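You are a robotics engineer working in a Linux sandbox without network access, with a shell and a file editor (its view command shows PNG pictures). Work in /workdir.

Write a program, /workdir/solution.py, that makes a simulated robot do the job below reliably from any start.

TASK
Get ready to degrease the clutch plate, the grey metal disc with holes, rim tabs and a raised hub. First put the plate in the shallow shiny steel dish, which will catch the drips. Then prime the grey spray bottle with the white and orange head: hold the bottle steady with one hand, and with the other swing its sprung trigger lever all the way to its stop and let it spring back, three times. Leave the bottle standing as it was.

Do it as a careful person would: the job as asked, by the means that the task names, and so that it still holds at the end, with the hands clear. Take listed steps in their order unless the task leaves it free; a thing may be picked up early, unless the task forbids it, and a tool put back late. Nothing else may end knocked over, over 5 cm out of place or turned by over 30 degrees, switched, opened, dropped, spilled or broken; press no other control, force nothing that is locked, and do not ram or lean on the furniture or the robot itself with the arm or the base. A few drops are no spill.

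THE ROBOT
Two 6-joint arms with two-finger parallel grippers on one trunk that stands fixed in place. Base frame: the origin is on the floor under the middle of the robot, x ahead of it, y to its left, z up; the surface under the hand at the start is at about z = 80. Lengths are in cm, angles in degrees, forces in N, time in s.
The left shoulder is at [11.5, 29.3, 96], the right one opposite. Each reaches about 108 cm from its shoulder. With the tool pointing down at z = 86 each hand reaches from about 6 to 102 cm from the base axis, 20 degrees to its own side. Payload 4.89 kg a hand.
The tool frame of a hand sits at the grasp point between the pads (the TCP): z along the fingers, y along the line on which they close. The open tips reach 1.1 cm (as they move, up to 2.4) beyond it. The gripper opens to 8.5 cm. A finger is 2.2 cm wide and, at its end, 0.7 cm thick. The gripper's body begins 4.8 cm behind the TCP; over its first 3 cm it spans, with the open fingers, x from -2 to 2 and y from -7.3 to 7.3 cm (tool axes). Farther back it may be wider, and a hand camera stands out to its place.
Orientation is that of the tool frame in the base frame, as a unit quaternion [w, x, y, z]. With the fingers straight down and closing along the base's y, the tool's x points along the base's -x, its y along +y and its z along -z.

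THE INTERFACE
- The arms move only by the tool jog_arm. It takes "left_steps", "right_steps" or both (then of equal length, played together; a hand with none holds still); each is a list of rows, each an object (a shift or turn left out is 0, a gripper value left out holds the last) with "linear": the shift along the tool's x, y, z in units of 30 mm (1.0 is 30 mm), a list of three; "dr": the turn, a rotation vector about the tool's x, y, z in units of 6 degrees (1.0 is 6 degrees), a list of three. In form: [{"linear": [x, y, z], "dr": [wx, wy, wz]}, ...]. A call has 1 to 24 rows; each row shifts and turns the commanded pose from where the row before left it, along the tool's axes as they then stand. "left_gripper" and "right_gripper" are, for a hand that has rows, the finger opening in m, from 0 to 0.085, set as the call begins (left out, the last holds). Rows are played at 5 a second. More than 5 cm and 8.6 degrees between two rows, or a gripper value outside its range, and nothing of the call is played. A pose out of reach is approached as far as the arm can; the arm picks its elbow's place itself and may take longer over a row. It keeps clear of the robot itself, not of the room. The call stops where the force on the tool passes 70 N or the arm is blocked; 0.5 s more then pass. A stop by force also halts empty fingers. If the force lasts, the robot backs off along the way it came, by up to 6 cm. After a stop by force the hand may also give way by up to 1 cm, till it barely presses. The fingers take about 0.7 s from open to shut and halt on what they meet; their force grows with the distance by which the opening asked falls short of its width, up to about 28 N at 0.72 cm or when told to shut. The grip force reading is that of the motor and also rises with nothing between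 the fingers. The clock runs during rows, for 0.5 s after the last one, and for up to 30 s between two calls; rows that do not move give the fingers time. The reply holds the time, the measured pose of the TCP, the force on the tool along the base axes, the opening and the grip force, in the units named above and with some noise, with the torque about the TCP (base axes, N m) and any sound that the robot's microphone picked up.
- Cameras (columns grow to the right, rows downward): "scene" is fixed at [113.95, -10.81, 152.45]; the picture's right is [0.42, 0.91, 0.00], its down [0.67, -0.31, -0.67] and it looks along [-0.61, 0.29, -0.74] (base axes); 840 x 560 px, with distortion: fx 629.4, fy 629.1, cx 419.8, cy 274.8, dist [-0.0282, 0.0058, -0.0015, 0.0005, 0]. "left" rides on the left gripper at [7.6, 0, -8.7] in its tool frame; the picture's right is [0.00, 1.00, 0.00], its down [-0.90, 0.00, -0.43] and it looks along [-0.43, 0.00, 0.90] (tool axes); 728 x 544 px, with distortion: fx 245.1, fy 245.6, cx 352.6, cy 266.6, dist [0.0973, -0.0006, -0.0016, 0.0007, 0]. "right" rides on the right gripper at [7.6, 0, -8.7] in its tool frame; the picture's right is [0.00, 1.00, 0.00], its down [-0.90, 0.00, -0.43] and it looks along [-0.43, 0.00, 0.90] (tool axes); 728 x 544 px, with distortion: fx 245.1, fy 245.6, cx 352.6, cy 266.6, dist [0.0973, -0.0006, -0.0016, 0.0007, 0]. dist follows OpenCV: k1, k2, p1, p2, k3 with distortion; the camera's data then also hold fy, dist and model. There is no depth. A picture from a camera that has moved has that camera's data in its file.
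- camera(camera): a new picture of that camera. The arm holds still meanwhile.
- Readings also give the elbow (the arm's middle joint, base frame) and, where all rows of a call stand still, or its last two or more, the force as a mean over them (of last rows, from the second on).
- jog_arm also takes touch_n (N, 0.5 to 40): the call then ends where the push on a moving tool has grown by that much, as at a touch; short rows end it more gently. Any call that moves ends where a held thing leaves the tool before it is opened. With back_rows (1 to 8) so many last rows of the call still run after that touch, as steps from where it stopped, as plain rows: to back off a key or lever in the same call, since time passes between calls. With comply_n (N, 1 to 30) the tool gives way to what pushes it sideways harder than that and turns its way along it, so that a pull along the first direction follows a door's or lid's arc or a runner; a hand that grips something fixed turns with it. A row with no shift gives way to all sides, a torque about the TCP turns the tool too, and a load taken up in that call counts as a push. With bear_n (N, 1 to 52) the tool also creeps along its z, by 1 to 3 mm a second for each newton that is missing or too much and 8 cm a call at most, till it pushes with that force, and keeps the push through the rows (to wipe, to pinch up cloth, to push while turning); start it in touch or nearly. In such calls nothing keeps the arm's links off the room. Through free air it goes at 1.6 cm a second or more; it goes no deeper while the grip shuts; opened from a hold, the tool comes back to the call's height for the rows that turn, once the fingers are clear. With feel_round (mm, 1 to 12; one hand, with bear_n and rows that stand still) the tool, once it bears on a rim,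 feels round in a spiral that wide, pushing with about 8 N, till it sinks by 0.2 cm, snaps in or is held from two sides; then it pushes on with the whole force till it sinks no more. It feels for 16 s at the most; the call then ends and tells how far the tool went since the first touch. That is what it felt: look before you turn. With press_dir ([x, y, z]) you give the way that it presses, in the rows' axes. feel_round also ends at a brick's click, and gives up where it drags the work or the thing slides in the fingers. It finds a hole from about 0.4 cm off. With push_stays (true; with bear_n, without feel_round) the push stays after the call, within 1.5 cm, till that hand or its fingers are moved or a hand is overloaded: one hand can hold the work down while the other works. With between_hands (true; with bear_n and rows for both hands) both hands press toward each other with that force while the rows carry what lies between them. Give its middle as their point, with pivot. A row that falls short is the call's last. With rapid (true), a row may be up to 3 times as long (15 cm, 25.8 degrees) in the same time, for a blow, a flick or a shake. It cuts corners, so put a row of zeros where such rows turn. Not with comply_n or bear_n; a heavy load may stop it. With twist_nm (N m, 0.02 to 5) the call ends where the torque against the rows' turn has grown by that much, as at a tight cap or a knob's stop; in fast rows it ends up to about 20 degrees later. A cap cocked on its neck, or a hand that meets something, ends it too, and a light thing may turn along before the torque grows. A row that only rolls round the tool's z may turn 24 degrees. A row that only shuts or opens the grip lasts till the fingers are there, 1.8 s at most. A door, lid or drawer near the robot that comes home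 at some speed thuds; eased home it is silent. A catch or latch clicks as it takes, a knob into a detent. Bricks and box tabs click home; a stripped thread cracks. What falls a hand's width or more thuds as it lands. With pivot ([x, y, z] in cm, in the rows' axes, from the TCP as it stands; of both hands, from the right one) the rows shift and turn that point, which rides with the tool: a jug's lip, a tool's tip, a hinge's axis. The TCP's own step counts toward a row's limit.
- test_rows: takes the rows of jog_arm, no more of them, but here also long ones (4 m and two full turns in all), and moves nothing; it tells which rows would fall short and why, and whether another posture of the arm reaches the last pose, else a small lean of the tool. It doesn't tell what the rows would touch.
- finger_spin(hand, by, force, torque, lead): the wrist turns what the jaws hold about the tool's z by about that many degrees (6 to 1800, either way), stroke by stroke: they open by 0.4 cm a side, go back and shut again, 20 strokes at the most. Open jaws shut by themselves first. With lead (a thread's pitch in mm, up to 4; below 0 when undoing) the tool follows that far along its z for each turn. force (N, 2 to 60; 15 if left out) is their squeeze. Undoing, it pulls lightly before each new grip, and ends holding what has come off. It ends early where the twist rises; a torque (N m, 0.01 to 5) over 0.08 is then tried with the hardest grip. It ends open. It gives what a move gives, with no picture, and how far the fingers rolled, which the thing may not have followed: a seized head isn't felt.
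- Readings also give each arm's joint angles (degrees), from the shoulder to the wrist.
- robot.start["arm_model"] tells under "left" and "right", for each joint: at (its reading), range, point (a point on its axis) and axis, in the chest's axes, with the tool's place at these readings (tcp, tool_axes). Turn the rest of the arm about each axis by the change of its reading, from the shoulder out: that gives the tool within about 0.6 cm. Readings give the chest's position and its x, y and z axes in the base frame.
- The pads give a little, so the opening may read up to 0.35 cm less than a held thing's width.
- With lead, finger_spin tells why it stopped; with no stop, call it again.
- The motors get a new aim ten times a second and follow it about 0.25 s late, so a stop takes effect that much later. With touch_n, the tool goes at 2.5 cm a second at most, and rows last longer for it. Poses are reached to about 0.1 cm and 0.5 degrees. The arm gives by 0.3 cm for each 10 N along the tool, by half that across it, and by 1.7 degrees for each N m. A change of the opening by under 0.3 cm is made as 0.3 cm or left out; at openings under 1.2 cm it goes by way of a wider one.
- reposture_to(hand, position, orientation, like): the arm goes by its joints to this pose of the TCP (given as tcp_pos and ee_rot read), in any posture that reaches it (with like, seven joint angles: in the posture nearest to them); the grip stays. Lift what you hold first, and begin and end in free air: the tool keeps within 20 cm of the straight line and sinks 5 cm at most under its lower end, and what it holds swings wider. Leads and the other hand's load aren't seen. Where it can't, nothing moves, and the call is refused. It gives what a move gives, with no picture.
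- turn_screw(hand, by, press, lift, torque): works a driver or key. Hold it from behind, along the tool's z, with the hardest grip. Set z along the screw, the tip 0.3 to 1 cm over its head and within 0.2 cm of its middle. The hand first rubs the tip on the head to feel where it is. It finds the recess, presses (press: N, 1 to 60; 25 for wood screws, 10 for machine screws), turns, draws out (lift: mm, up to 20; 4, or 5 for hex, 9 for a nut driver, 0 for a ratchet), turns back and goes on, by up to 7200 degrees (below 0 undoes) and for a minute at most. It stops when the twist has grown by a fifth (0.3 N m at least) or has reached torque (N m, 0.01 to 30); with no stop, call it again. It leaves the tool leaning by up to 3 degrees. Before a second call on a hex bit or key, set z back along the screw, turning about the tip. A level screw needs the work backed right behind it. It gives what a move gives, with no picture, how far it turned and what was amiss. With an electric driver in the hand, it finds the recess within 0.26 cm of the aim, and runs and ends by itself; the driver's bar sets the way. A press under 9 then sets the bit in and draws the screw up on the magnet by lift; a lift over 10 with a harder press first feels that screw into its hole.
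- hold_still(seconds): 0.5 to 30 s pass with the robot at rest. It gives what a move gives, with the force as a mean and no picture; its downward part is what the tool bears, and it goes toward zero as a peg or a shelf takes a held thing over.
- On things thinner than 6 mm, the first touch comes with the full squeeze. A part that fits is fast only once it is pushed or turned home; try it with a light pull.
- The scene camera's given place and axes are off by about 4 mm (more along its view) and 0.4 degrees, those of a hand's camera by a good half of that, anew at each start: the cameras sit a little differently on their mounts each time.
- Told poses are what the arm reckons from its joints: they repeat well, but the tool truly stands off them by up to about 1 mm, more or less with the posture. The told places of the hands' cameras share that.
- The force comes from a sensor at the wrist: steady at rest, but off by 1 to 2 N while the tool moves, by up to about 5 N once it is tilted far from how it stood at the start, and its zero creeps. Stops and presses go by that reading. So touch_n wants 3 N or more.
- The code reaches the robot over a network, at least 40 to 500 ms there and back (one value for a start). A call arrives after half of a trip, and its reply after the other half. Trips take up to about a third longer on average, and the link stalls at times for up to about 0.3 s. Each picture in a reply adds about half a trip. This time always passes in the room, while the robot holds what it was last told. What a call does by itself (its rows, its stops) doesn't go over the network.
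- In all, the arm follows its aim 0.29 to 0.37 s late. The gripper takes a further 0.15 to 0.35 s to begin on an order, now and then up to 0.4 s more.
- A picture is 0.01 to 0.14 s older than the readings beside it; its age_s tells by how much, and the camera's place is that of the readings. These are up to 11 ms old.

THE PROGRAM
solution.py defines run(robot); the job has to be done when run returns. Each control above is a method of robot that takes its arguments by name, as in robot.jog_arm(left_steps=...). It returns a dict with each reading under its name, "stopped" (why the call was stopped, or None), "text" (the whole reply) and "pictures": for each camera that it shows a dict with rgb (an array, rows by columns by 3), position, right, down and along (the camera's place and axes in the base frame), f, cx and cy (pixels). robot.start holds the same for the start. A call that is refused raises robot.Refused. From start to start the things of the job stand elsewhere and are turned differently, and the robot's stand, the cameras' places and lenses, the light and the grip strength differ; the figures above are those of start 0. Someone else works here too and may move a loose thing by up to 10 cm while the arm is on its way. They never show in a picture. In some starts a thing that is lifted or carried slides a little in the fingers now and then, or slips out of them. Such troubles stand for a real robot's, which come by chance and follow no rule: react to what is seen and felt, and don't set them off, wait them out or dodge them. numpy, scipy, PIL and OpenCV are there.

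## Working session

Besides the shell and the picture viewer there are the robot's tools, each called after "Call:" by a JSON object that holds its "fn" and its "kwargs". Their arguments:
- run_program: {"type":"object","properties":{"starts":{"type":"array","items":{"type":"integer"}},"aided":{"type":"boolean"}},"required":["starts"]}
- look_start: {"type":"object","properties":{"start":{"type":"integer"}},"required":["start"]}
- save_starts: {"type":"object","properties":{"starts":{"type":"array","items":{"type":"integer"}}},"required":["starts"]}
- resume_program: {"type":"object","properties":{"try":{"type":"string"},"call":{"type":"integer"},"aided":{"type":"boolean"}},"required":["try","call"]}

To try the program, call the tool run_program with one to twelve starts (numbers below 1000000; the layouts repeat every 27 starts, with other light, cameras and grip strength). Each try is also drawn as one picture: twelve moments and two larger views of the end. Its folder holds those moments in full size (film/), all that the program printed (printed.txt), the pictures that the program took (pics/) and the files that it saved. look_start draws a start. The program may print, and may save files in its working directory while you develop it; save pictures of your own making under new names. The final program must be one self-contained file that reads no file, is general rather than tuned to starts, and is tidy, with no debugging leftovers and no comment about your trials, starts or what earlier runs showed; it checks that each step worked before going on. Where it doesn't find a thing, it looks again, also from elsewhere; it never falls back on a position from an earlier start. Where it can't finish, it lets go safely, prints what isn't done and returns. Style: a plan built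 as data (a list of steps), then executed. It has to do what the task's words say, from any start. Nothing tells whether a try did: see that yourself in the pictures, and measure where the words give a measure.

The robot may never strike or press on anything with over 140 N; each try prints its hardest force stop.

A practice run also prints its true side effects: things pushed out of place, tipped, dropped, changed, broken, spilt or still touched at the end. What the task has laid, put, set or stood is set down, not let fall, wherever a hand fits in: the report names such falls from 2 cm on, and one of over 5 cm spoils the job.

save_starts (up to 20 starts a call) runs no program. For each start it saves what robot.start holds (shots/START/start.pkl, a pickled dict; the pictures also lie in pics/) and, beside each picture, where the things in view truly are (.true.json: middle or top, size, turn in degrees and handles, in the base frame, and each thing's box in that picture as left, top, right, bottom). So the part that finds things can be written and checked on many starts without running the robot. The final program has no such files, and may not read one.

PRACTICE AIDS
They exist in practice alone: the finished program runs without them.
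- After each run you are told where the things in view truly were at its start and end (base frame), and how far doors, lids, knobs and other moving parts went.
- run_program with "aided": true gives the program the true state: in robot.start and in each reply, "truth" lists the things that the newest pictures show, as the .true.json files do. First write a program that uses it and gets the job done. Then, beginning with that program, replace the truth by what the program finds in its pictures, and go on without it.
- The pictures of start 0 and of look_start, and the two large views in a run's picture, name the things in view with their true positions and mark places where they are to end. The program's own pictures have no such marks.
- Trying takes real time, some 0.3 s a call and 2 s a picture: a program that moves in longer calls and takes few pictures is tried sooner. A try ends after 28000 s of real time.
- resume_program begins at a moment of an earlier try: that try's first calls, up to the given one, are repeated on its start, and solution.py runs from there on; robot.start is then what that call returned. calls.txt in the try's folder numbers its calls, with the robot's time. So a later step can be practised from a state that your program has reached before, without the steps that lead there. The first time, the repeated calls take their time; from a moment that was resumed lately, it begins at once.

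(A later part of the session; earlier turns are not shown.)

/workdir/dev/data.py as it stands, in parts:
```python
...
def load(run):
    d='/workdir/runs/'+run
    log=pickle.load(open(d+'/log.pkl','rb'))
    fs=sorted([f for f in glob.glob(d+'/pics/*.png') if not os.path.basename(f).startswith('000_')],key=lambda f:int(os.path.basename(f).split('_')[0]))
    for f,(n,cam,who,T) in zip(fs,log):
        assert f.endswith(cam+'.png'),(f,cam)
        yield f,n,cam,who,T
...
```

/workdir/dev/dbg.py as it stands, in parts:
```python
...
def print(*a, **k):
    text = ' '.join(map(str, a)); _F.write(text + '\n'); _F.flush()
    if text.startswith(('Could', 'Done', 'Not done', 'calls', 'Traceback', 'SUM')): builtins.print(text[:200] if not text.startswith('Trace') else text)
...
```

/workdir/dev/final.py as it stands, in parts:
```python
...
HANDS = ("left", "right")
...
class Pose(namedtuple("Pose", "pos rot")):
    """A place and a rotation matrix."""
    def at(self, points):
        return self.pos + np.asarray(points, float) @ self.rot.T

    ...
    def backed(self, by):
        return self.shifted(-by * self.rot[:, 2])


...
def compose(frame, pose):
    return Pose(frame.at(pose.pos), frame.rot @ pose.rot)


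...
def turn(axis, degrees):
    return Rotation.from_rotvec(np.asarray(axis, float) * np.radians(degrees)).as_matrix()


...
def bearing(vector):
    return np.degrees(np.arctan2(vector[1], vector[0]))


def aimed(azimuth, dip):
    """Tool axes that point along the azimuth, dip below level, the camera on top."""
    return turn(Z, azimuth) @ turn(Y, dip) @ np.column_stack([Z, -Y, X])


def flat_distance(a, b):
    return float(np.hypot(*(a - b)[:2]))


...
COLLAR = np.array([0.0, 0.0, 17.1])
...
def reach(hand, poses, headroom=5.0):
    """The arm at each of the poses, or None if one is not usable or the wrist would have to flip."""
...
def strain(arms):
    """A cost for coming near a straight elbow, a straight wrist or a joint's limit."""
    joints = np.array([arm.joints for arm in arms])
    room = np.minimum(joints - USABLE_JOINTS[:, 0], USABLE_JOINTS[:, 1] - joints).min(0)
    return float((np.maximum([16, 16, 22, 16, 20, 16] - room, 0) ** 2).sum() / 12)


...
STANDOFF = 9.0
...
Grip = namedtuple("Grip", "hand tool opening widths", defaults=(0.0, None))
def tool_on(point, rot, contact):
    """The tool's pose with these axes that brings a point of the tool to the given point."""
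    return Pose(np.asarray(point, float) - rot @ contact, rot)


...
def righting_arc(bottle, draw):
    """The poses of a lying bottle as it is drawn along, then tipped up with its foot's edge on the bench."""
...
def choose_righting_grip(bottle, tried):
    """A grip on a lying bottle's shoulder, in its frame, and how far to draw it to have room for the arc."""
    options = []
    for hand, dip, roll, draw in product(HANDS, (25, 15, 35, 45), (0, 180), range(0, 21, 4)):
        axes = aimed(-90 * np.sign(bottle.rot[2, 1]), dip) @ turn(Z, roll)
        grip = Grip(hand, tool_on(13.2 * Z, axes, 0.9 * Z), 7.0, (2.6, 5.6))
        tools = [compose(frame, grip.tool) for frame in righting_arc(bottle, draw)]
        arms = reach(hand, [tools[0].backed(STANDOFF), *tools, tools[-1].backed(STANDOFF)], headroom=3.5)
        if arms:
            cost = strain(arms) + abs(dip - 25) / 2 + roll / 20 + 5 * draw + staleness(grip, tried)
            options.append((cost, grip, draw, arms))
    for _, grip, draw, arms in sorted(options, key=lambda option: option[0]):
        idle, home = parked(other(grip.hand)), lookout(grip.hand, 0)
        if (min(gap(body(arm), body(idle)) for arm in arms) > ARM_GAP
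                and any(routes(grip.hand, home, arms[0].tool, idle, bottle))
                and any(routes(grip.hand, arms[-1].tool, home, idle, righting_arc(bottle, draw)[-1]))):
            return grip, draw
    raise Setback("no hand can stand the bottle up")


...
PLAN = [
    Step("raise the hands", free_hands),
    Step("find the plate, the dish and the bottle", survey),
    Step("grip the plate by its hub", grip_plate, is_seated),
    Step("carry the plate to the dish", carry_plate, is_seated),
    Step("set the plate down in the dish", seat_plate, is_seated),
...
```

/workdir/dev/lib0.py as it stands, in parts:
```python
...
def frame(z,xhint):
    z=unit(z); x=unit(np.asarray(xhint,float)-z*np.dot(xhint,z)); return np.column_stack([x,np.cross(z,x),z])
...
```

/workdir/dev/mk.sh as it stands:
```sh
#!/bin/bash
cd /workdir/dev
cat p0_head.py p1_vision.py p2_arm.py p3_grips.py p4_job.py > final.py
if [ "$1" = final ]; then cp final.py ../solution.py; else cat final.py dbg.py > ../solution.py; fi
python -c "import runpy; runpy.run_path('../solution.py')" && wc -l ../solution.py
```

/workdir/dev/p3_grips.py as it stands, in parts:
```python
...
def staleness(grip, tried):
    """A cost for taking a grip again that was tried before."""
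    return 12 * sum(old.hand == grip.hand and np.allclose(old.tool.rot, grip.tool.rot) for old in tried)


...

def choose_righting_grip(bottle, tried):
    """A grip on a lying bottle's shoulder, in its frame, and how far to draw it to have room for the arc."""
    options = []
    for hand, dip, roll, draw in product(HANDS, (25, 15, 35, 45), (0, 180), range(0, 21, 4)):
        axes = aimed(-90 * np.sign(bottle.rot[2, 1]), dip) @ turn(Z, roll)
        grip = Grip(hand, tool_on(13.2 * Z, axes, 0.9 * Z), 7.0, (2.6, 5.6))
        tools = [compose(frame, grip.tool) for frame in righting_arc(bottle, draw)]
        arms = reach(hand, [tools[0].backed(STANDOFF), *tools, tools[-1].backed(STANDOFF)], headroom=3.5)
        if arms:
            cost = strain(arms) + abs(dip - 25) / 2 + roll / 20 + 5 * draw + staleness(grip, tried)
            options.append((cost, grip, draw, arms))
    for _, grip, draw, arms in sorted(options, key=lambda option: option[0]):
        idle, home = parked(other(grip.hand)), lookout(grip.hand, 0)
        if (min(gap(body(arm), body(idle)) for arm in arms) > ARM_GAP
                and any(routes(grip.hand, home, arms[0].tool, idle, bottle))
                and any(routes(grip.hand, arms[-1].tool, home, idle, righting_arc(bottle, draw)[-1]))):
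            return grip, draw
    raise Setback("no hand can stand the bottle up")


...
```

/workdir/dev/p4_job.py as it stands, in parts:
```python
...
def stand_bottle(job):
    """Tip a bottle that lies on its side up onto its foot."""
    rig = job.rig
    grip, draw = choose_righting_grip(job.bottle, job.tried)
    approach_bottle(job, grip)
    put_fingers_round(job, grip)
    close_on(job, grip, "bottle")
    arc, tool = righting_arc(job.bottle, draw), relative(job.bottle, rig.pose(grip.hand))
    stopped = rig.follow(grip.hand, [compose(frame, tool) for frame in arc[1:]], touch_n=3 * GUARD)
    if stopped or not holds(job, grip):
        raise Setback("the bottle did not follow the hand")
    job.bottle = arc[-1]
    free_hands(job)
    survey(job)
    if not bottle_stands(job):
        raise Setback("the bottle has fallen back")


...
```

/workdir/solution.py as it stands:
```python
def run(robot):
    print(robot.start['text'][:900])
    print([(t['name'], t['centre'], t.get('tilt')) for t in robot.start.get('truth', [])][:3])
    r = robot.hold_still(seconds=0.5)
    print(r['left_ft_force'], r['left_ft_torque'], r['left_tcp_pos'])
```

```bash
cd /workdir/runs; for r in 012 013 014 015 016 017 018; do echo "== $r"; ls ${r}_start19; cat ${r}_start19/log.txt ${r}_start19/printed.txt 2>/dev/null | grep -E "^ +B " | sed -n '1p;$p' | cut -c1-90; done; python - <<'E'
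import json,glob
for f in glob.glob('/workdir/shots/19/**/*scene*.true.json',recursive=True):
    for t in json.load(open(f)) if isinstance(json.load(open(f)),list) else json.load(open(f)).get('things',[]):
        if 'spray' in t['name'] or 'dish' in t['name'] or 'plate' in t['name']: print(t)
E
```

```text
== 012
calls.txt
film
film.png
log.pkl
log.txt
pics
printed.txt
solution.py
      B ((40.5, -5.9, 82.3), -25.0, 95) start
      B ((40.5, -5.9, 82.3), -25.0, 95) start
== 013
calls.txt
film
film.png
log.pkl
log.txt
pics
printed.txt
solution.py
      B ((40.5, -5.9, 82.3), -25.0, 95) start
      B ((40.5, -5.9, 82.3), -25.0, 95) start
== 014
calls.txt
film
film.png
log.pkl
log.txt
pics
printed.txt
solution.py
      B ((40.5, -5.9, 82.3), -25.0, 95) start
      B ((39.4, -7.2, 91.2), -26.0, 0) #125 t292 follow<slide<let_go<stand_bottle L[ 37.  
== 015
calls.txt
film
film.png
log.pkl
log.txt
pics
printed.txt
solution.py
      B ((40.5, -5.9, 82.3), -25.0, 95) start
      B ((36.5, -13.7, 91.2), -28.0, 0) #147 t311 follow<slide<press_to<work_trigger L[ 30
== 016
calls.txt
film
film.png
log.pkl
log.txt
pics
printed.txt
solution.py
      B ((40.5, -5.9, 82.3), -25.0, 95) start
      B ((43.2, 30.5, 91.3), -14.0, 1) #259 t495 follow<slide<press_to<work_trigger L[36.3
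== 017
calls.txt
film
film.png
log.pkl
log.txt
pics
printed.txt
solution.py
      B ((40.5, -5.9, 82.3), -25.0, 95) start
      B ((39.1, -5.8, 82.2), -21.0, 95) #171 t465 set_fingers<close_on<g<stand_bottle L[ 4
== 018
calls.txt
film
film.png
log.pkl
log.txt
pics
printed.txt
solution.py
      B ((40.5, -5.9, 82.3), -25.0, 95) start
      B ((35.7, -14.7, 91.2), -31.0, 0) #143 t312 follow<slide<press_to<work_trigger L[ 29
{'name': 'clutch plate', 'centre': [68.0, -0.6, 81.7], 'size': [12.3, 12.3, 3.4], 'yaw': 115.0, 'tilt': 0, 'foot_top_z': [80.0, 83.4], 'box': [370, 368, 474, 462]}
{'name': 'bolt dish', 'centre': [63.7, 24.8, 82.1], 'size': [15.0, 14.6, 4.2], 'yaw': 42.0, 'tilt': 0, 'foot_top_z': [80.0, 84.2], 'box': [545, 271, 665, 373]}
{'name': 'degreaser spray', 'centre': [40.5, -5.9, 82.3], 'size': [9.9, 5.2, 22.5], 'yaw': -25.0, 'tilt': 95, 'foot_top_z': [78.6, 85.9], 'box': [240, 214, 412, 289]}
{'name': 'degreaser spray trigger', 'centre': [40.6, 1.5, 81.7], 'handles': [[39.8, 1.3, 81.8]], 'moves': 'turns', 'axis': [0.06, 0.07, 1.0], 'pivot': [42.0, 3.4, 81.5], 'now': -0.0, 'shut_open': [0.0, 20.0], 'box': [362, 233, 394, 248]}
```

Call:
{"fn": "look_start", "kwargs": {"start": 19}}

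```text
time_s: 0.0
left_tcp_pos: [64.61, 28.81, 103.5]
left_ee_rot: [0.0, 0.0, 1.0, 0.0]
left_ft_force: [0.0, 0.0, 0.0]
left_ft_torque: [0.0, 0.0, 0.0]
left_gripper_width: 8.51
left_grasp_force: 0.1
left_joint angles: [-0.2, 14.3, 0.0, 89.6, 103.9, 90.0, -0.2]
left_elbow: [16.5, 41.29, 137.21]
right_tcp_pos: [51.51, -22.07, 111.29]
right_ee_rot: [0.0, 0.0, 1.0, -0.001]
right_ft_force: [0.0, 0.0, 0.0]
right_ft_torque: [0.0, 0.0, 0.0]
right_gripper_width: 8.51
right_grasp_force: 0.1
right_joint angles: [8.1, -1.7, 0.0, 96.1, 94.4, 90.1, 8.1]
right_elbow: [4.7, -41.49, 138.49]
chest position: [-0.02, -0.0, 96.0]
chest axes: [[1.0, -0.0002, 0.0], [0.0002, 1.0, 0.0], [0.0, 0.0, 1.0]]
pictures: runs/028_start19/pics/000_scene.png, runs/028_start19/pics/000_right.png, runs/028_start19/pics/000_left.png
```

View /workdir/runs/028_start19/pics/000_scene.png

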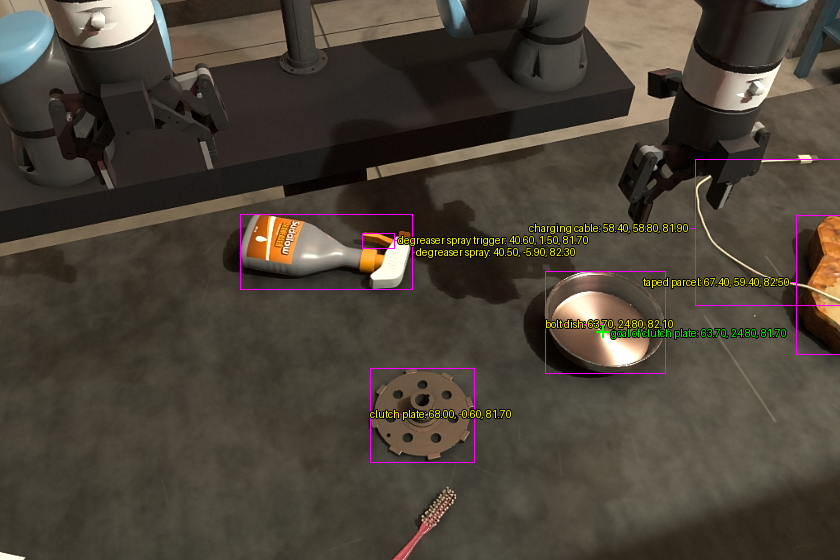

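```bash
cd /workdir/dev; ./mk.sh; python - <<'E'
s=open('/workdir/solution.py').read()
s=s.replace("(0, 180), range(0, 21, 4))","(0, 180), (5.0,))")
s+='''
PLAN[:] = [PLAN[0], PLAN[1], PLAN[6]]
MAX_SETBACKS = 1
'''
open('/workdir/solution.py','w').write(s)
E
```

```text
1296 ../solution.py
```

Call:
{"fn": "run_program", "kwargs": {"starts": [19], "aided": true}}

```text
start 19: the program ran to its end; ended at 142 s after 81 calls; force stops 0; side effects: spray was pushed out of place; picture: runs/029_start19/film.png
truly, at the start (base frame, cm): clutch plate middle [68.0, -0.6, 81.7], turned 115.0 degrees; bolt dish middle [63.7, 24.8, 82.1], turned 42.0 degrees; degreaser spray middle [40.5, -5.9, 82.3], turned -25.0 degrees; degreaser spray trigger middle [40.6, 1.5, 81.7], turned to -0.0 degrees (shut 0.0, open 20.0); charging cable middle [58.4, 58.8, 81.9]; taped parcel middle [67.4, 59.4, 82.5], turned -90.0 degrees
truly, at the end (base frame, cm): clutch plate middle [68.0, -0.6, 81.7], turned 115.0 degrees; bolt dish middle [63.7, 24.8, 82.1], turned 42.0 degrees; degreaser spray middle [36.2, -13.3, 91.2], turned -32.0 degrees; degreaser spray trigger middle [33.6, -11.7, 98.0], turned to -0.0 degrees (shut 0.0, open 20.0)
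truly, parts that move: degreaser spray trigger turns from 0 (shut) to 20 (open) degrees: -0 at the start, -0 to -0 on the way, -0 at the end
Could not stand the bottle up: the right hand was stopped in row 6 (right hand): the force on the tool changed by as much as was asked; the commanded pose now lies on the row's line, as far along as t
Done: the plate lies in the dish, and the bottle is primed and stands.
SUM travel [] angles [] ['right az -90 dip 45', 'right az -90 dip 45']
calls 81 cpu 31
```

```bash
cd /workdir/runs; cut -c1-200 029_start19/log.txt; echo; grep -A32 "== stand" 018_start19/log.txt | cut -c1-170
```

```text
      P ((68.0, -0.6, 81.7), 0, 0) start
      D ((63.7, 24.8, 82.1), 0, 0) start
      B ((40.5, -5.9, 82.3), -25.0, 95) start
      T -0.0 start
== raise the hands #0 t0
== find the plate, the dish and the bottle #5 t11
   found [array([68.26, -0.52, 80.  ]), array([63.71, 24.03, 80.  ]), array([ 36.63, -16.71,  83.29])] err [0.26 0.08] err [ 0.01 -0.77] 
== stand the bottle up #8 t11
   righting right az -90 dip 45 5.0
   bottle ('q2.19', 3, '[ 36.35 -16.31  83.29]', 155, '')
   bottle ('q0.69', 3, '[ 36.3  -16.11  83.29]', 155, '')
   bottle ('q0.98', 3, '[ 36.3  -16.12  83.29]', 155, '')
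   bottle ('q0.70', 3, '[ 36.33 -16.05  83.29]', 155, '')
   bottle None
   STOP stopped in row 6 (right hand): the force on the tool changed by as much as was asked; the commanded pose now l #32 t51 follow<slide<arrive<reach_in L[ 48.  36. 122.] R[42.3 -3.2 83. ]
   setback: the right hand was stopped in row 6 (right hand): the force on the tool changed by as much as was asked; the commanded pose now lies on the row's line, as far along as the tool got
Could not stand the bottle up: the right hand was stopped in row 6 (right hand): the force on the tool changed by as much as was asked; the commanded pose now lies on the row's line, as far along as t
== raise the hands #32 t51
== find the plate, the dish and the bottle #38 t67
   found [array([68.27, -0.52, 80.  ]), array([63.35, 24.15, 80.  ]), array([ 36.76, -16.63,  83.29])] err [0.27 0.08] err [-0.35 -0.65] 
== stand the bottle up #41 t67
   righting right az -90 dip 45 5.0
   bottle ('q2.20', 3, '[ 36.48 -16.23  83.29]', 155, '')
   bottle ('q0.64', 3, '[ 36.11 -15.9   83.29]', 154, '')
   bottle ('q0.94', 3, '[ 36.08 -15.98  83.29]', 154, '')
   bottle ('q0.70', 3, '[ 36.12 -15.96  83.29]', 154, '')
   bottle None
   bottle None
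      B ((40.1, -5.8, 82.2), -25.0, 95) #69 t110 set_fingers<close_on<g<stand_bottle L[ 48.  36. 122.] R[42.2 -3.5 82.7]
   closed bottle 4.48 39.2
      B ((37.8, -10.7, 91.4), -28.0, 16) #70 t121 follow<stand_bottle<act<run L[ 48.  36. 122.] R[ 38.5 -11.1  94.4]
      B ((36.8, -12.7, 91.3), -28.0, 5) #71 t123 follow<stand_bottle<act<run L[ 47.9  36.  122. ] R[ 37.3 -13.7  94.3]
      B ((36.2, -13.1, 91.3), -34.0, 1) #72 t126 set_fingers<let_go<free_hands<stand_bottle L[ 48.  36. 122.] R[ 37.3 -13.7  94.3]
      B ((36.2, -13.3, 91.2), -32.0, 0) #73 t130 follow<slide<let_go<free_hands L[ 48.  36. 122.] R[ 34.5 -19.4 100.2]
   found [array([68.26, -0.56, 80.  ]), array([63.37, 24.14, 80.  ]), array([ 37.03, -14.04,  80.  ])] err [0.26 0.04] err [-0.33 -0.66] err [-0.15  0.19] -0
Done: the plate lies in the dish, and the bottle is primed and stands.
SUM travel [] angles [] ['right az -90 dip 45', 'right az -90 dip 45']
calls 81 cpu 31

== stand the bottle up #3 t102
   righting right az -90 dip 45 4
   bottle ('q2.25', 3, '[ 36.34 -16.29  83.29]', 155, '')
   bottle ('q0.61', 3, '[ 36.03 -16.03  83.29]', 154, '')
   bottle ('q0.74', 3, '[ 36.3  -16.15  83.29]', 155, '')
   bottle ('q0.66', 3, '[ 36.32 -16.09  83.29]', 155, '')
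   bottle None
   bottle None
      B ((40.1, -5.9, 82.2), -25.0, 95) #31 t147 set_fingers<close_on<g<stand_bottle L[ 48.  36. 122.] R[42.2 -3.6 82.7]
   closed bottle 4.45 38.1
      B ((37.1, -12.4, 91.4), -27.0, 13) #32 t158 follow<stand_bottle<act<run L[ 48.  36. 122.] R[ 37.8 -13.   94.5]
      B ((36.5, -13.7, 91.4), -27.0, 6) #33 t160 follow<stand_bottle<act<run L[ 48.  36. 122.] R[ 36.9 -14.7  94.4]
      B ((35.3, -14.3, 91.3), -31.0, 3) #34 t163 set_fingers<let_go<free_hands<stand_bottle L[ 48.  36. 122.] R[ 36.9 -14.8  94.4]
      B ((35.7, -14.6, 91.2), -31.0, 0) #35 t168 follow<slide<let_go<free_hands L[ 48.  36. 122.] R[ 34.3 -20.4 100.1]
   found [array([64.04, 24.24, 81.9 ]), array([63.81, 23.74, 80.  ]), array([ 36.52, -15.34,  80.  ])] err [ 0.34 -0.56] err [ 0.11 -1.06] err [-0.13  0.21] -1
== hold the bottle steady #42 t177
   grips right az  +0 dip 18 left az+180 dip 35
   bottle ('q2.20', 3, '[ 36.71 -15.26  80.  ]', 149, 'err [-0.26  0.05] 0')
   bottle ('q2.32', 3, '[ 36.74 -15.32  80.  ]', 148, 'err [-0.31  0.08] -1')
   bottle ('q1.68', 3, '[ 36.83 -15.33  80.  ]', 149, 'err [-0.39  0.05] 0')
   bottle ('q1.67', 3, '[ 36.87 -15.34  80.  ]', 149, 'err [-0.44  0.03] 0')
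   bottle ('q1.67', 3, '[ 36.82 -15.31  80.  ]', 149, 'err [-0.38  0.03] 0')
   bottle ('q1.68', 3, '[ 36.86 -15.33  80.  ]', 149, 'err [-0.42  0.02] 0')
   bottle ('q1.67', 3, '[ 36.89 -15.33  80.  ]', 149, 'err [-0.45  0.01] 0')
   bottle ('q1.65', 3, '[ 36.81 -15.44  80.  ]', 148, 'err [-0.43  0.15] -1')
   force right [-1.8  0.2 -0.2]
   closed bottle 3.07 39.1
   force right [-1.1  1.   0. ]
   force right [-1.3  1.1  4.1]
== feel for the trigger #85 t238
   bottle ('q1.69', 2, '[ 36.65 -15.33  80.  ]', 148, 'err [-0.24  0.13] -1')
   force left [-1.9 -2.5 -2.3]
   push depth -0.75 F [ 0.26 -0.42 -0.1 ] hold [-1.03 -0.11 14.65] T -0.0
```

```bash
cd /workdir; sed -i 's/(0, 180), (5.0,))/(0, 180), (8.6,))/' solution.py; grep -c "(8.6,)" solution.py
```

```text
1
```

Call:
{"fn": "run_program", "kwargs": {"starts": [19], "aided": true}}

```text
start 19: the program ran to its end; ended at 84 s after 45 calls; force stops 0; side effects: spray was pushed out of place; picture: runs/030_start19/film.png
truly, at the start (base frame, cm): clutch plate middle [68.0, -0.6, 81.7], turned 115.0 degrees; bolt dish middle [63.7, 24.8, 82.1], turned 42.0 degrees; degreaser spray middle [40.5, -5.9, 82.3], turned -25.0 degrees; degreaser spray trigger middle [40.6, 1.5, 81.7], turned to -0.0 degrees (shut 0.0, open 20.0); charging cable middle [58.4, 58.8, 81.9]; taped parcel middle [67.4, 59.4, 82.5], turned -90.0 degrees
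truly, at the end (base frame, cm): clutch plate middle [68.0, -0.6, 81.7], turned 115.0 degrees; bolt dish middle [63.7, 24.8, 82.1], turned 42.0 degrees; degreaser spray middle [38.6, -10.0, 91.2], turned -24.0 degrees; degreaser spray trigger middle [35.8, -8.8, 98.0], turned to -0.0 degrees (shut 0.0, open 20.0)
truly, parts that move: degreaser spray trigger turns from 0 (shut) to 20 (open) degrees: -0 at the start, -0 to -0 on the way, -0 at the end
Done: the plate lies in the dish, and the bottle is primed and stands.
SUM travel [] angles [] ['left az -90 dip 25']
calls 45 cpu 22
```

```bash
cd /workdir/dev; cat t_r.py | head -30; cat > t_r2.py <<'E'
exec(open('final.py').read())
for pos in ([36.63,-16.71,83.29],[36.3,-16.1,83.29]):
  for side in (1,-1):
    rot = turn(Z,155)@turn(X,side*95)
    if abs(bearing(rot[:,2])-65)>5: continue
    bottle=Pose(np.array(pos),rot)
    opts=[]
    for hand, dip, roll, draw in product(HANDS, (25, 15, 35, 45), (0, 180), range(0, 21, 2)):
        axes = aimed(-90 * np.sign(bottle.rot[2, 1]), dip) @ turn(Z, roll)
        grip = Grip(hand, tool_on(13.2 * Z, axes, 0.9 * Z), 7.0, (2.6, 5.6))
        tools = [compose(frame, grip.tool) for frame in righting_arc(bottle, draw)]
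        arms = reach(hand, [tools[0].backed(STANDOFF), *tools, tools[-1].backed(STANDOFF)], headroom=3.5)
        if arms and draw<=14: print(hand,dip,roll,draw,round(strain(arms),1))
    print()
E
python t_r2.py
```

```text
exec(open('final.py').read())
import time
np.set_printoptions(precision=0,suppress=True,linewidth=170)
rot=turn(Z,155)@turn(X,95)
for d in [(0,0),(.7,.5),(-.7,-.5),(.5,-.7),(-.5,.7),(8,0),(-8,0),(0,8),(0,-8),(6,6),(-6,-6),(6,-6),(-6,6)]:
    B=Pose(np.array([36.5+d[0],-16.6+d[1],83.29]),rot); t=time.time()
    try:
        g,draw=choose_righting_grip(B,[]); z=g.tool.rot[:,2]; E=righting_arc(B,draw)[-1]
        o='%s dip %.0f camz %.1f draw %d'%(g.hand,np.degrees(np.arcsin(-z[2])),g.tool.rot[2,0],draw)
        h,p=choose_priming_grips(Pose(level(E.pos).pos,E.rot),[]); o+=' hold %s %s'%(h.hand,h.tool.pos)
    except Setback as e: o=str(e)
    print(d,o,'%.1f'%(time.time()-t))
left 25 180 10 0.0
left 25 180 12 0.0
left 25 180 14 0.0
left 15 180 10 17.9
left 15 180 12 5.0
left 15 180 14 3.7
left 35 180 8 0.0
left 35 180 10 0.0
left 35 180 12 0.0
left 35 180 14 0.0
left 45 180 4 0.0
left 45 180 6 0.0
left 45 180 8 0.0
left 45 180 10 0.0
left 45 180 12 0.0
left 45 180 14 0.0
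right 35 180 8 36.5
right 35 180 10 32.4
right 35 180 12 31.2
right 35 180 14 27.5
right 45 180 2 35.0
right 45 180 4 30.6
right 45 180 6 25.2
right 45 180 8 19.5
right 45 180 10 14.1
right 45 180 12 10.7
right 45 180 14 8.0

left 25 180 10 0.0
left 25 180 12 0.0
left 25 180 14 0.0
left 15 180 8 44.2
left 15 180 10 10.3
left 15 180 12 4.4
left 15 180 14 3.7
left 35 180 8 0.0
left 35 180 10 0.0
left 35 180 12 0.0
left 35 180 14 0.0
left 45 180 4 0.0
left 45 180 6 0.0
left 45 180 8 0.0
left 45 180 10 0.0
left 45 180 12 0.0
left 45 180 14 0.0
right 35 180 8 36.5
right 35 180 10 33.9
right 35 180 12 32.2
right 35 180 14 27.9
right 45 180 0 38.8
right 45 180 2 35.9
right 45 180 4 31.1
right 45 180 6 25.4
right 45 180 8 19.5
right 45 180 10 13.9
right 45 180 12 10.9
right 45 180 14 8.1
```

```bash
cd /workdir/dev; python - <<'E'
s=open('p3_grips.py').read()
old=s[s.index("def choose_righting_grip"):s.index("    for _, grip, draw, arms in sorted")]
new='''def choose_righting_grip(bottle, dish, tried):
    """A grip on a lying bottle's shoulder, in its frame, and how far to draw it so that it stands where it lay."""
    options = []
    for hand, dip, roll, draw in product(HANDS, (25, 15, 35, 45), (0, 180), range(0, 21, 5)):
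        axes = aimed(-90 * np.sign(bottle.rot[2, 1]), dip) @ turn(Z, roll)
        grip = Grip(hand, tool_on(13.2 * Z, axes, 0.9 * Z), 7.0, (2.6, 5.6))
        arc = righting_arc(bottle, draw)
        tools = [compose(frame, grip.tool) for frame in arc]
        arms = reach(hand, [tools[0].backed(STANDOFF), *tools, tools[-1].backed(STANDOFF)], headroom=3.5)
        if arms and (draw == 0 or min(flat_distance(frame.at(COLLAR), dish.pos) for frame in arc) > 15):
            cost = strain(arms) + abs(dip - 25) / 2 + roll / 20 + 2 * abs(draw - 10) + staleness(grip, tried)
            options.append((cost, grip, draw, arms))
'''
s=s.replace(old,new)
open('p3_grips.py','w').write(s)
s=open('p4_job.py').read()
s=s.replace("choose_righting_grip(job.bottle, job.tried)","choose_righting_grip(job.bottle, job.dish, job.tried)")
open('p4_job.py','w').write(s)
E
./mk.sh; sed -i 's/choose_righting_grip(B,\[\])/choose_righting_grip(B,level((63.7,24.8)),[])/' t_r.py; python t_r.py
```

```text
1297 ../solution.py
(0, 0) left dip 25 camz -0.9 draw 10 hold right [-1.  0. 15.] 1.7
(0.7, 0.5) left dip 25 camz -0.9 draw 10 hold right [-1.  0. 15.] 2.2
(-0.7, -0.5) left dip 35 camz -0.8 draw 10 hold right [-1.  0. 15.] 2.8
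(0.5, -0.7) left dip 25 camz -0.9 draw 10 hold right [-1.  0. 15.] 2.0
(-0.5, 0.7) left dip 25 camz -0.9 draw 10 hold right [-1.  0. 15.] 2.0
(8, 0) right dip 45 camz -0.7 draw 10 hold right [-1.  0. 15.] 3.6
(-8, 0) left dip 45 camz -0.7 draw 15 hold right [-1.  0. 15.] 1.3
(0, 8) left dip 25 camz -0.9 draw 10 hold right [-1.  0. 15.] 1.4
(0, -8) left dip 35 camz -0.8 draw 15 hold right [-1.  0. 15.] 2.4
(6, 6) left dip 25 camz -0.9 draw 10 hold right [-1.  0. 15.] 3.2
(-6, -6) left dip 35 camz -0.8 draw 20 hold right [-1.  0. 15.] 2.1
(6, -6) right dip 45 camz -0.7 draw 10 hold right [-1.  0. 15.] 3.9
(-6, 6) left dip 45 camz -0.7 draw 10 hold right [-1.  0. 15.] 2.1
```

Call:
{"fn": "run_program", "kwargs": {"starts": [19,46,73], "aided": true}}

```text
start 19: the program ran to its end; ended at 349 s after 208 calls; force stops 0; side effects: spray was pushed out of place; picture: runs/031_start19/film.png
truly, at the start (base frame, cm): clutch plate middle [68.0, -0.6, 81.7], turned 115.0 degrees; bolt dish middle [63.7, 24.8, 82.1], turned 42.0 degrees; degreaser spray middle [40.5, -5.9, 82.3], turned -25.0 degrees; degreaser spray trigger middle [40.6, 1.5, 81.7], turned to -0.0 degrees (shut 0.0, open 20.0); charging cable middle [58.4, 58.8, 81.9]; taped parcel middle [67.4, 59.4, 82.5], turned -90.0 degrees
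truly, at the end (base frame, cm): clutch plate middle [63.6, 24.8, 83.6], turned 115.0 degrees; bolt dish middle [63.7, 24.8, 82.1], turned 42.0 degrees; degreaser spray middle [39.2, -8.9, 91.2], turned -24.0 degrees; degreaser spray trigger middle [36.4, -7.6, 98.0], turned to -0.0 degrees (shut 0.0, open 20.0)
truly, parts that move: degreaser spray trigger turns from 0 (shut) to 20 (open) degrees: -0 at the start, -0 to 20 on the way, -0 at the end
Done: the plate lies in the dish, and the bottle is primed and stands.
SUM travel [1.54, 1.49, 1.56] angles [20.0, 20.0, 20.0] ['left az+150 dip 90', 'left az -90 dip 25', 'left az+180 dip 35', 'right az  +0 dip 18']
calls 208 cpu 49

start 46: the program ran to its end; ended at 364 s after 226 calls; force stops 0; side effects: spray was pushed out of place; picture: runs/031_start46/film.png
truly, at the start (base frame, cm): clutch plate middle [68.0, -0.6, 81.7], turned 115.0 degrees; bolt dish middle [63.7, 24.8, 82.1], turned 42.0 degrees; degreaser spray middle [40.5, -5.9, 82.3], turned -25.0 degrees; degreaser spray trigger middle [40.6, 1.5, 81.7], turned to -0.0 degrees (shut 0.0, open 20.0); fan cowl middle [83.9, -40.0, 82.3], turned -60.0 degrees; oil seal box middle [73.8, -57.4, 81.3], turned -28.0 degrees; paper sheet middle [72.6, -57.7, 80.0], its own corners [[72.2, -46.1, 80.0], [64.5, -61.2, 80.0], [73.2, -68.7, 80.0], [80.3, -54.8, 80.0]], 100% lying open; 35 mm case bolt middle [84.8, -54.4, 80.7], turned -110.0 degrees; 40 mm case bolt middle [91.0, -49.4, 80.7], turned -90.0 degrees; 45 mm case bolt middle [83.4, -59.3, 80.7], turned -30.0 degrees; 30 mm case bolt middle [87.0, -57.0, 80.7], turned -20.0 degrees; toothbrush middle [84.1, -8.1, 80.7], turned 125.0 degrees; charging cable middle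 [58.4, 58.8, 81.9]; taped parcel middle [67.4, 59.4, 82.5], turned -90.0 degrees
truly, at the end (base frame, cm): clutch plate middle [63.7, 24.8, 83.6], turned 115.0 degrees; bolt dish middle [63.7, 24.8, 82.1], turned 42.0 degrees; degreaser spray middle [39.0, -9.1, 91.2], turned -26.0 degrees; degreaser spray trigger middle [36.3, -7.7, 98.0], turned to -0.0 degrees (shut 0.0, open 20.0)
truly, parts that move: degreaser spray trigger turns from 0 (shut) to 20 (open) degrees: -0 at the start, -0 to 20 on the way, -0 at the end
Done: the plate lies in the dish, and the bottle is primed and stands.
SUM travel [1.61, 1.63, 1.61] angles [20.0, 20.0, 20.0] ['left az+150 dip 90', 'left az -90 dip 35', 'left az-170 dip 35', 'right az  +0 dip 18']
calls 226 cpu 49

start 73: the program ran to its end; ended at 405 s after 220 calls; force stops 0; side effects: spray was pushed out of place; picture: runs/031_start73/film.png
truly, at the start (base frame, cm): clutch plate middle [68.0, -0.6, 81.7], turned 115.0 degrees; bolt dish middle [63.7, 24.8, 82.1], turned 42.0 degrees; degreaser spray middle [40.5, -5.9, 82.3], turned -25.0 degrees; degreaser spray trigger middle [40.6, 1.5, 81.7], turned to -0.0 degrees (shut 0.0, open 20.0); charging cable middle [58.4, 58.8, 81.9]; toothbrush middle [84.1, -8.1, 80.7], turned 125.0 degrees; taped parcel middle [67.4, 59.4, 82.5], turned -90.0 degrees
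truly, at the end (base frame, cm): clutch plate middle [63.7, 24.8, 83.6], turned 115.0 degrees; bolt dish middle [63.7, 24.8, 82.1], turned 42.0 degrees; degreaser spray middle [39.1, -8.6, 91.2], turned -24.0 degrees; degreaser spray trigger middle [36.3, -7.4, 98.0], turned to -0.0 degrees (shut 0.0, open 20.0)
truly, parts that move: degreaser spray trigger turns from 0 (shut) to 20 (open) degrees: -0 at the start, -0 to 20 on the way, -0 at the end
Done: the plate lies in the dish, and the bottle is primed and stands.
SUM travel [1.61, 1.52, 1.55] angles [20.0, 20.0, 20.0] ['left az+150 dip 90', 'left az -90 dip 35', 'left az+180 dip 35', 'right az  +0 dip 18']
calls 220 cpu 47
```

```bash
cd /workdir/dev; ./mk.sh final
```

```text
1198 ../solution.py
```

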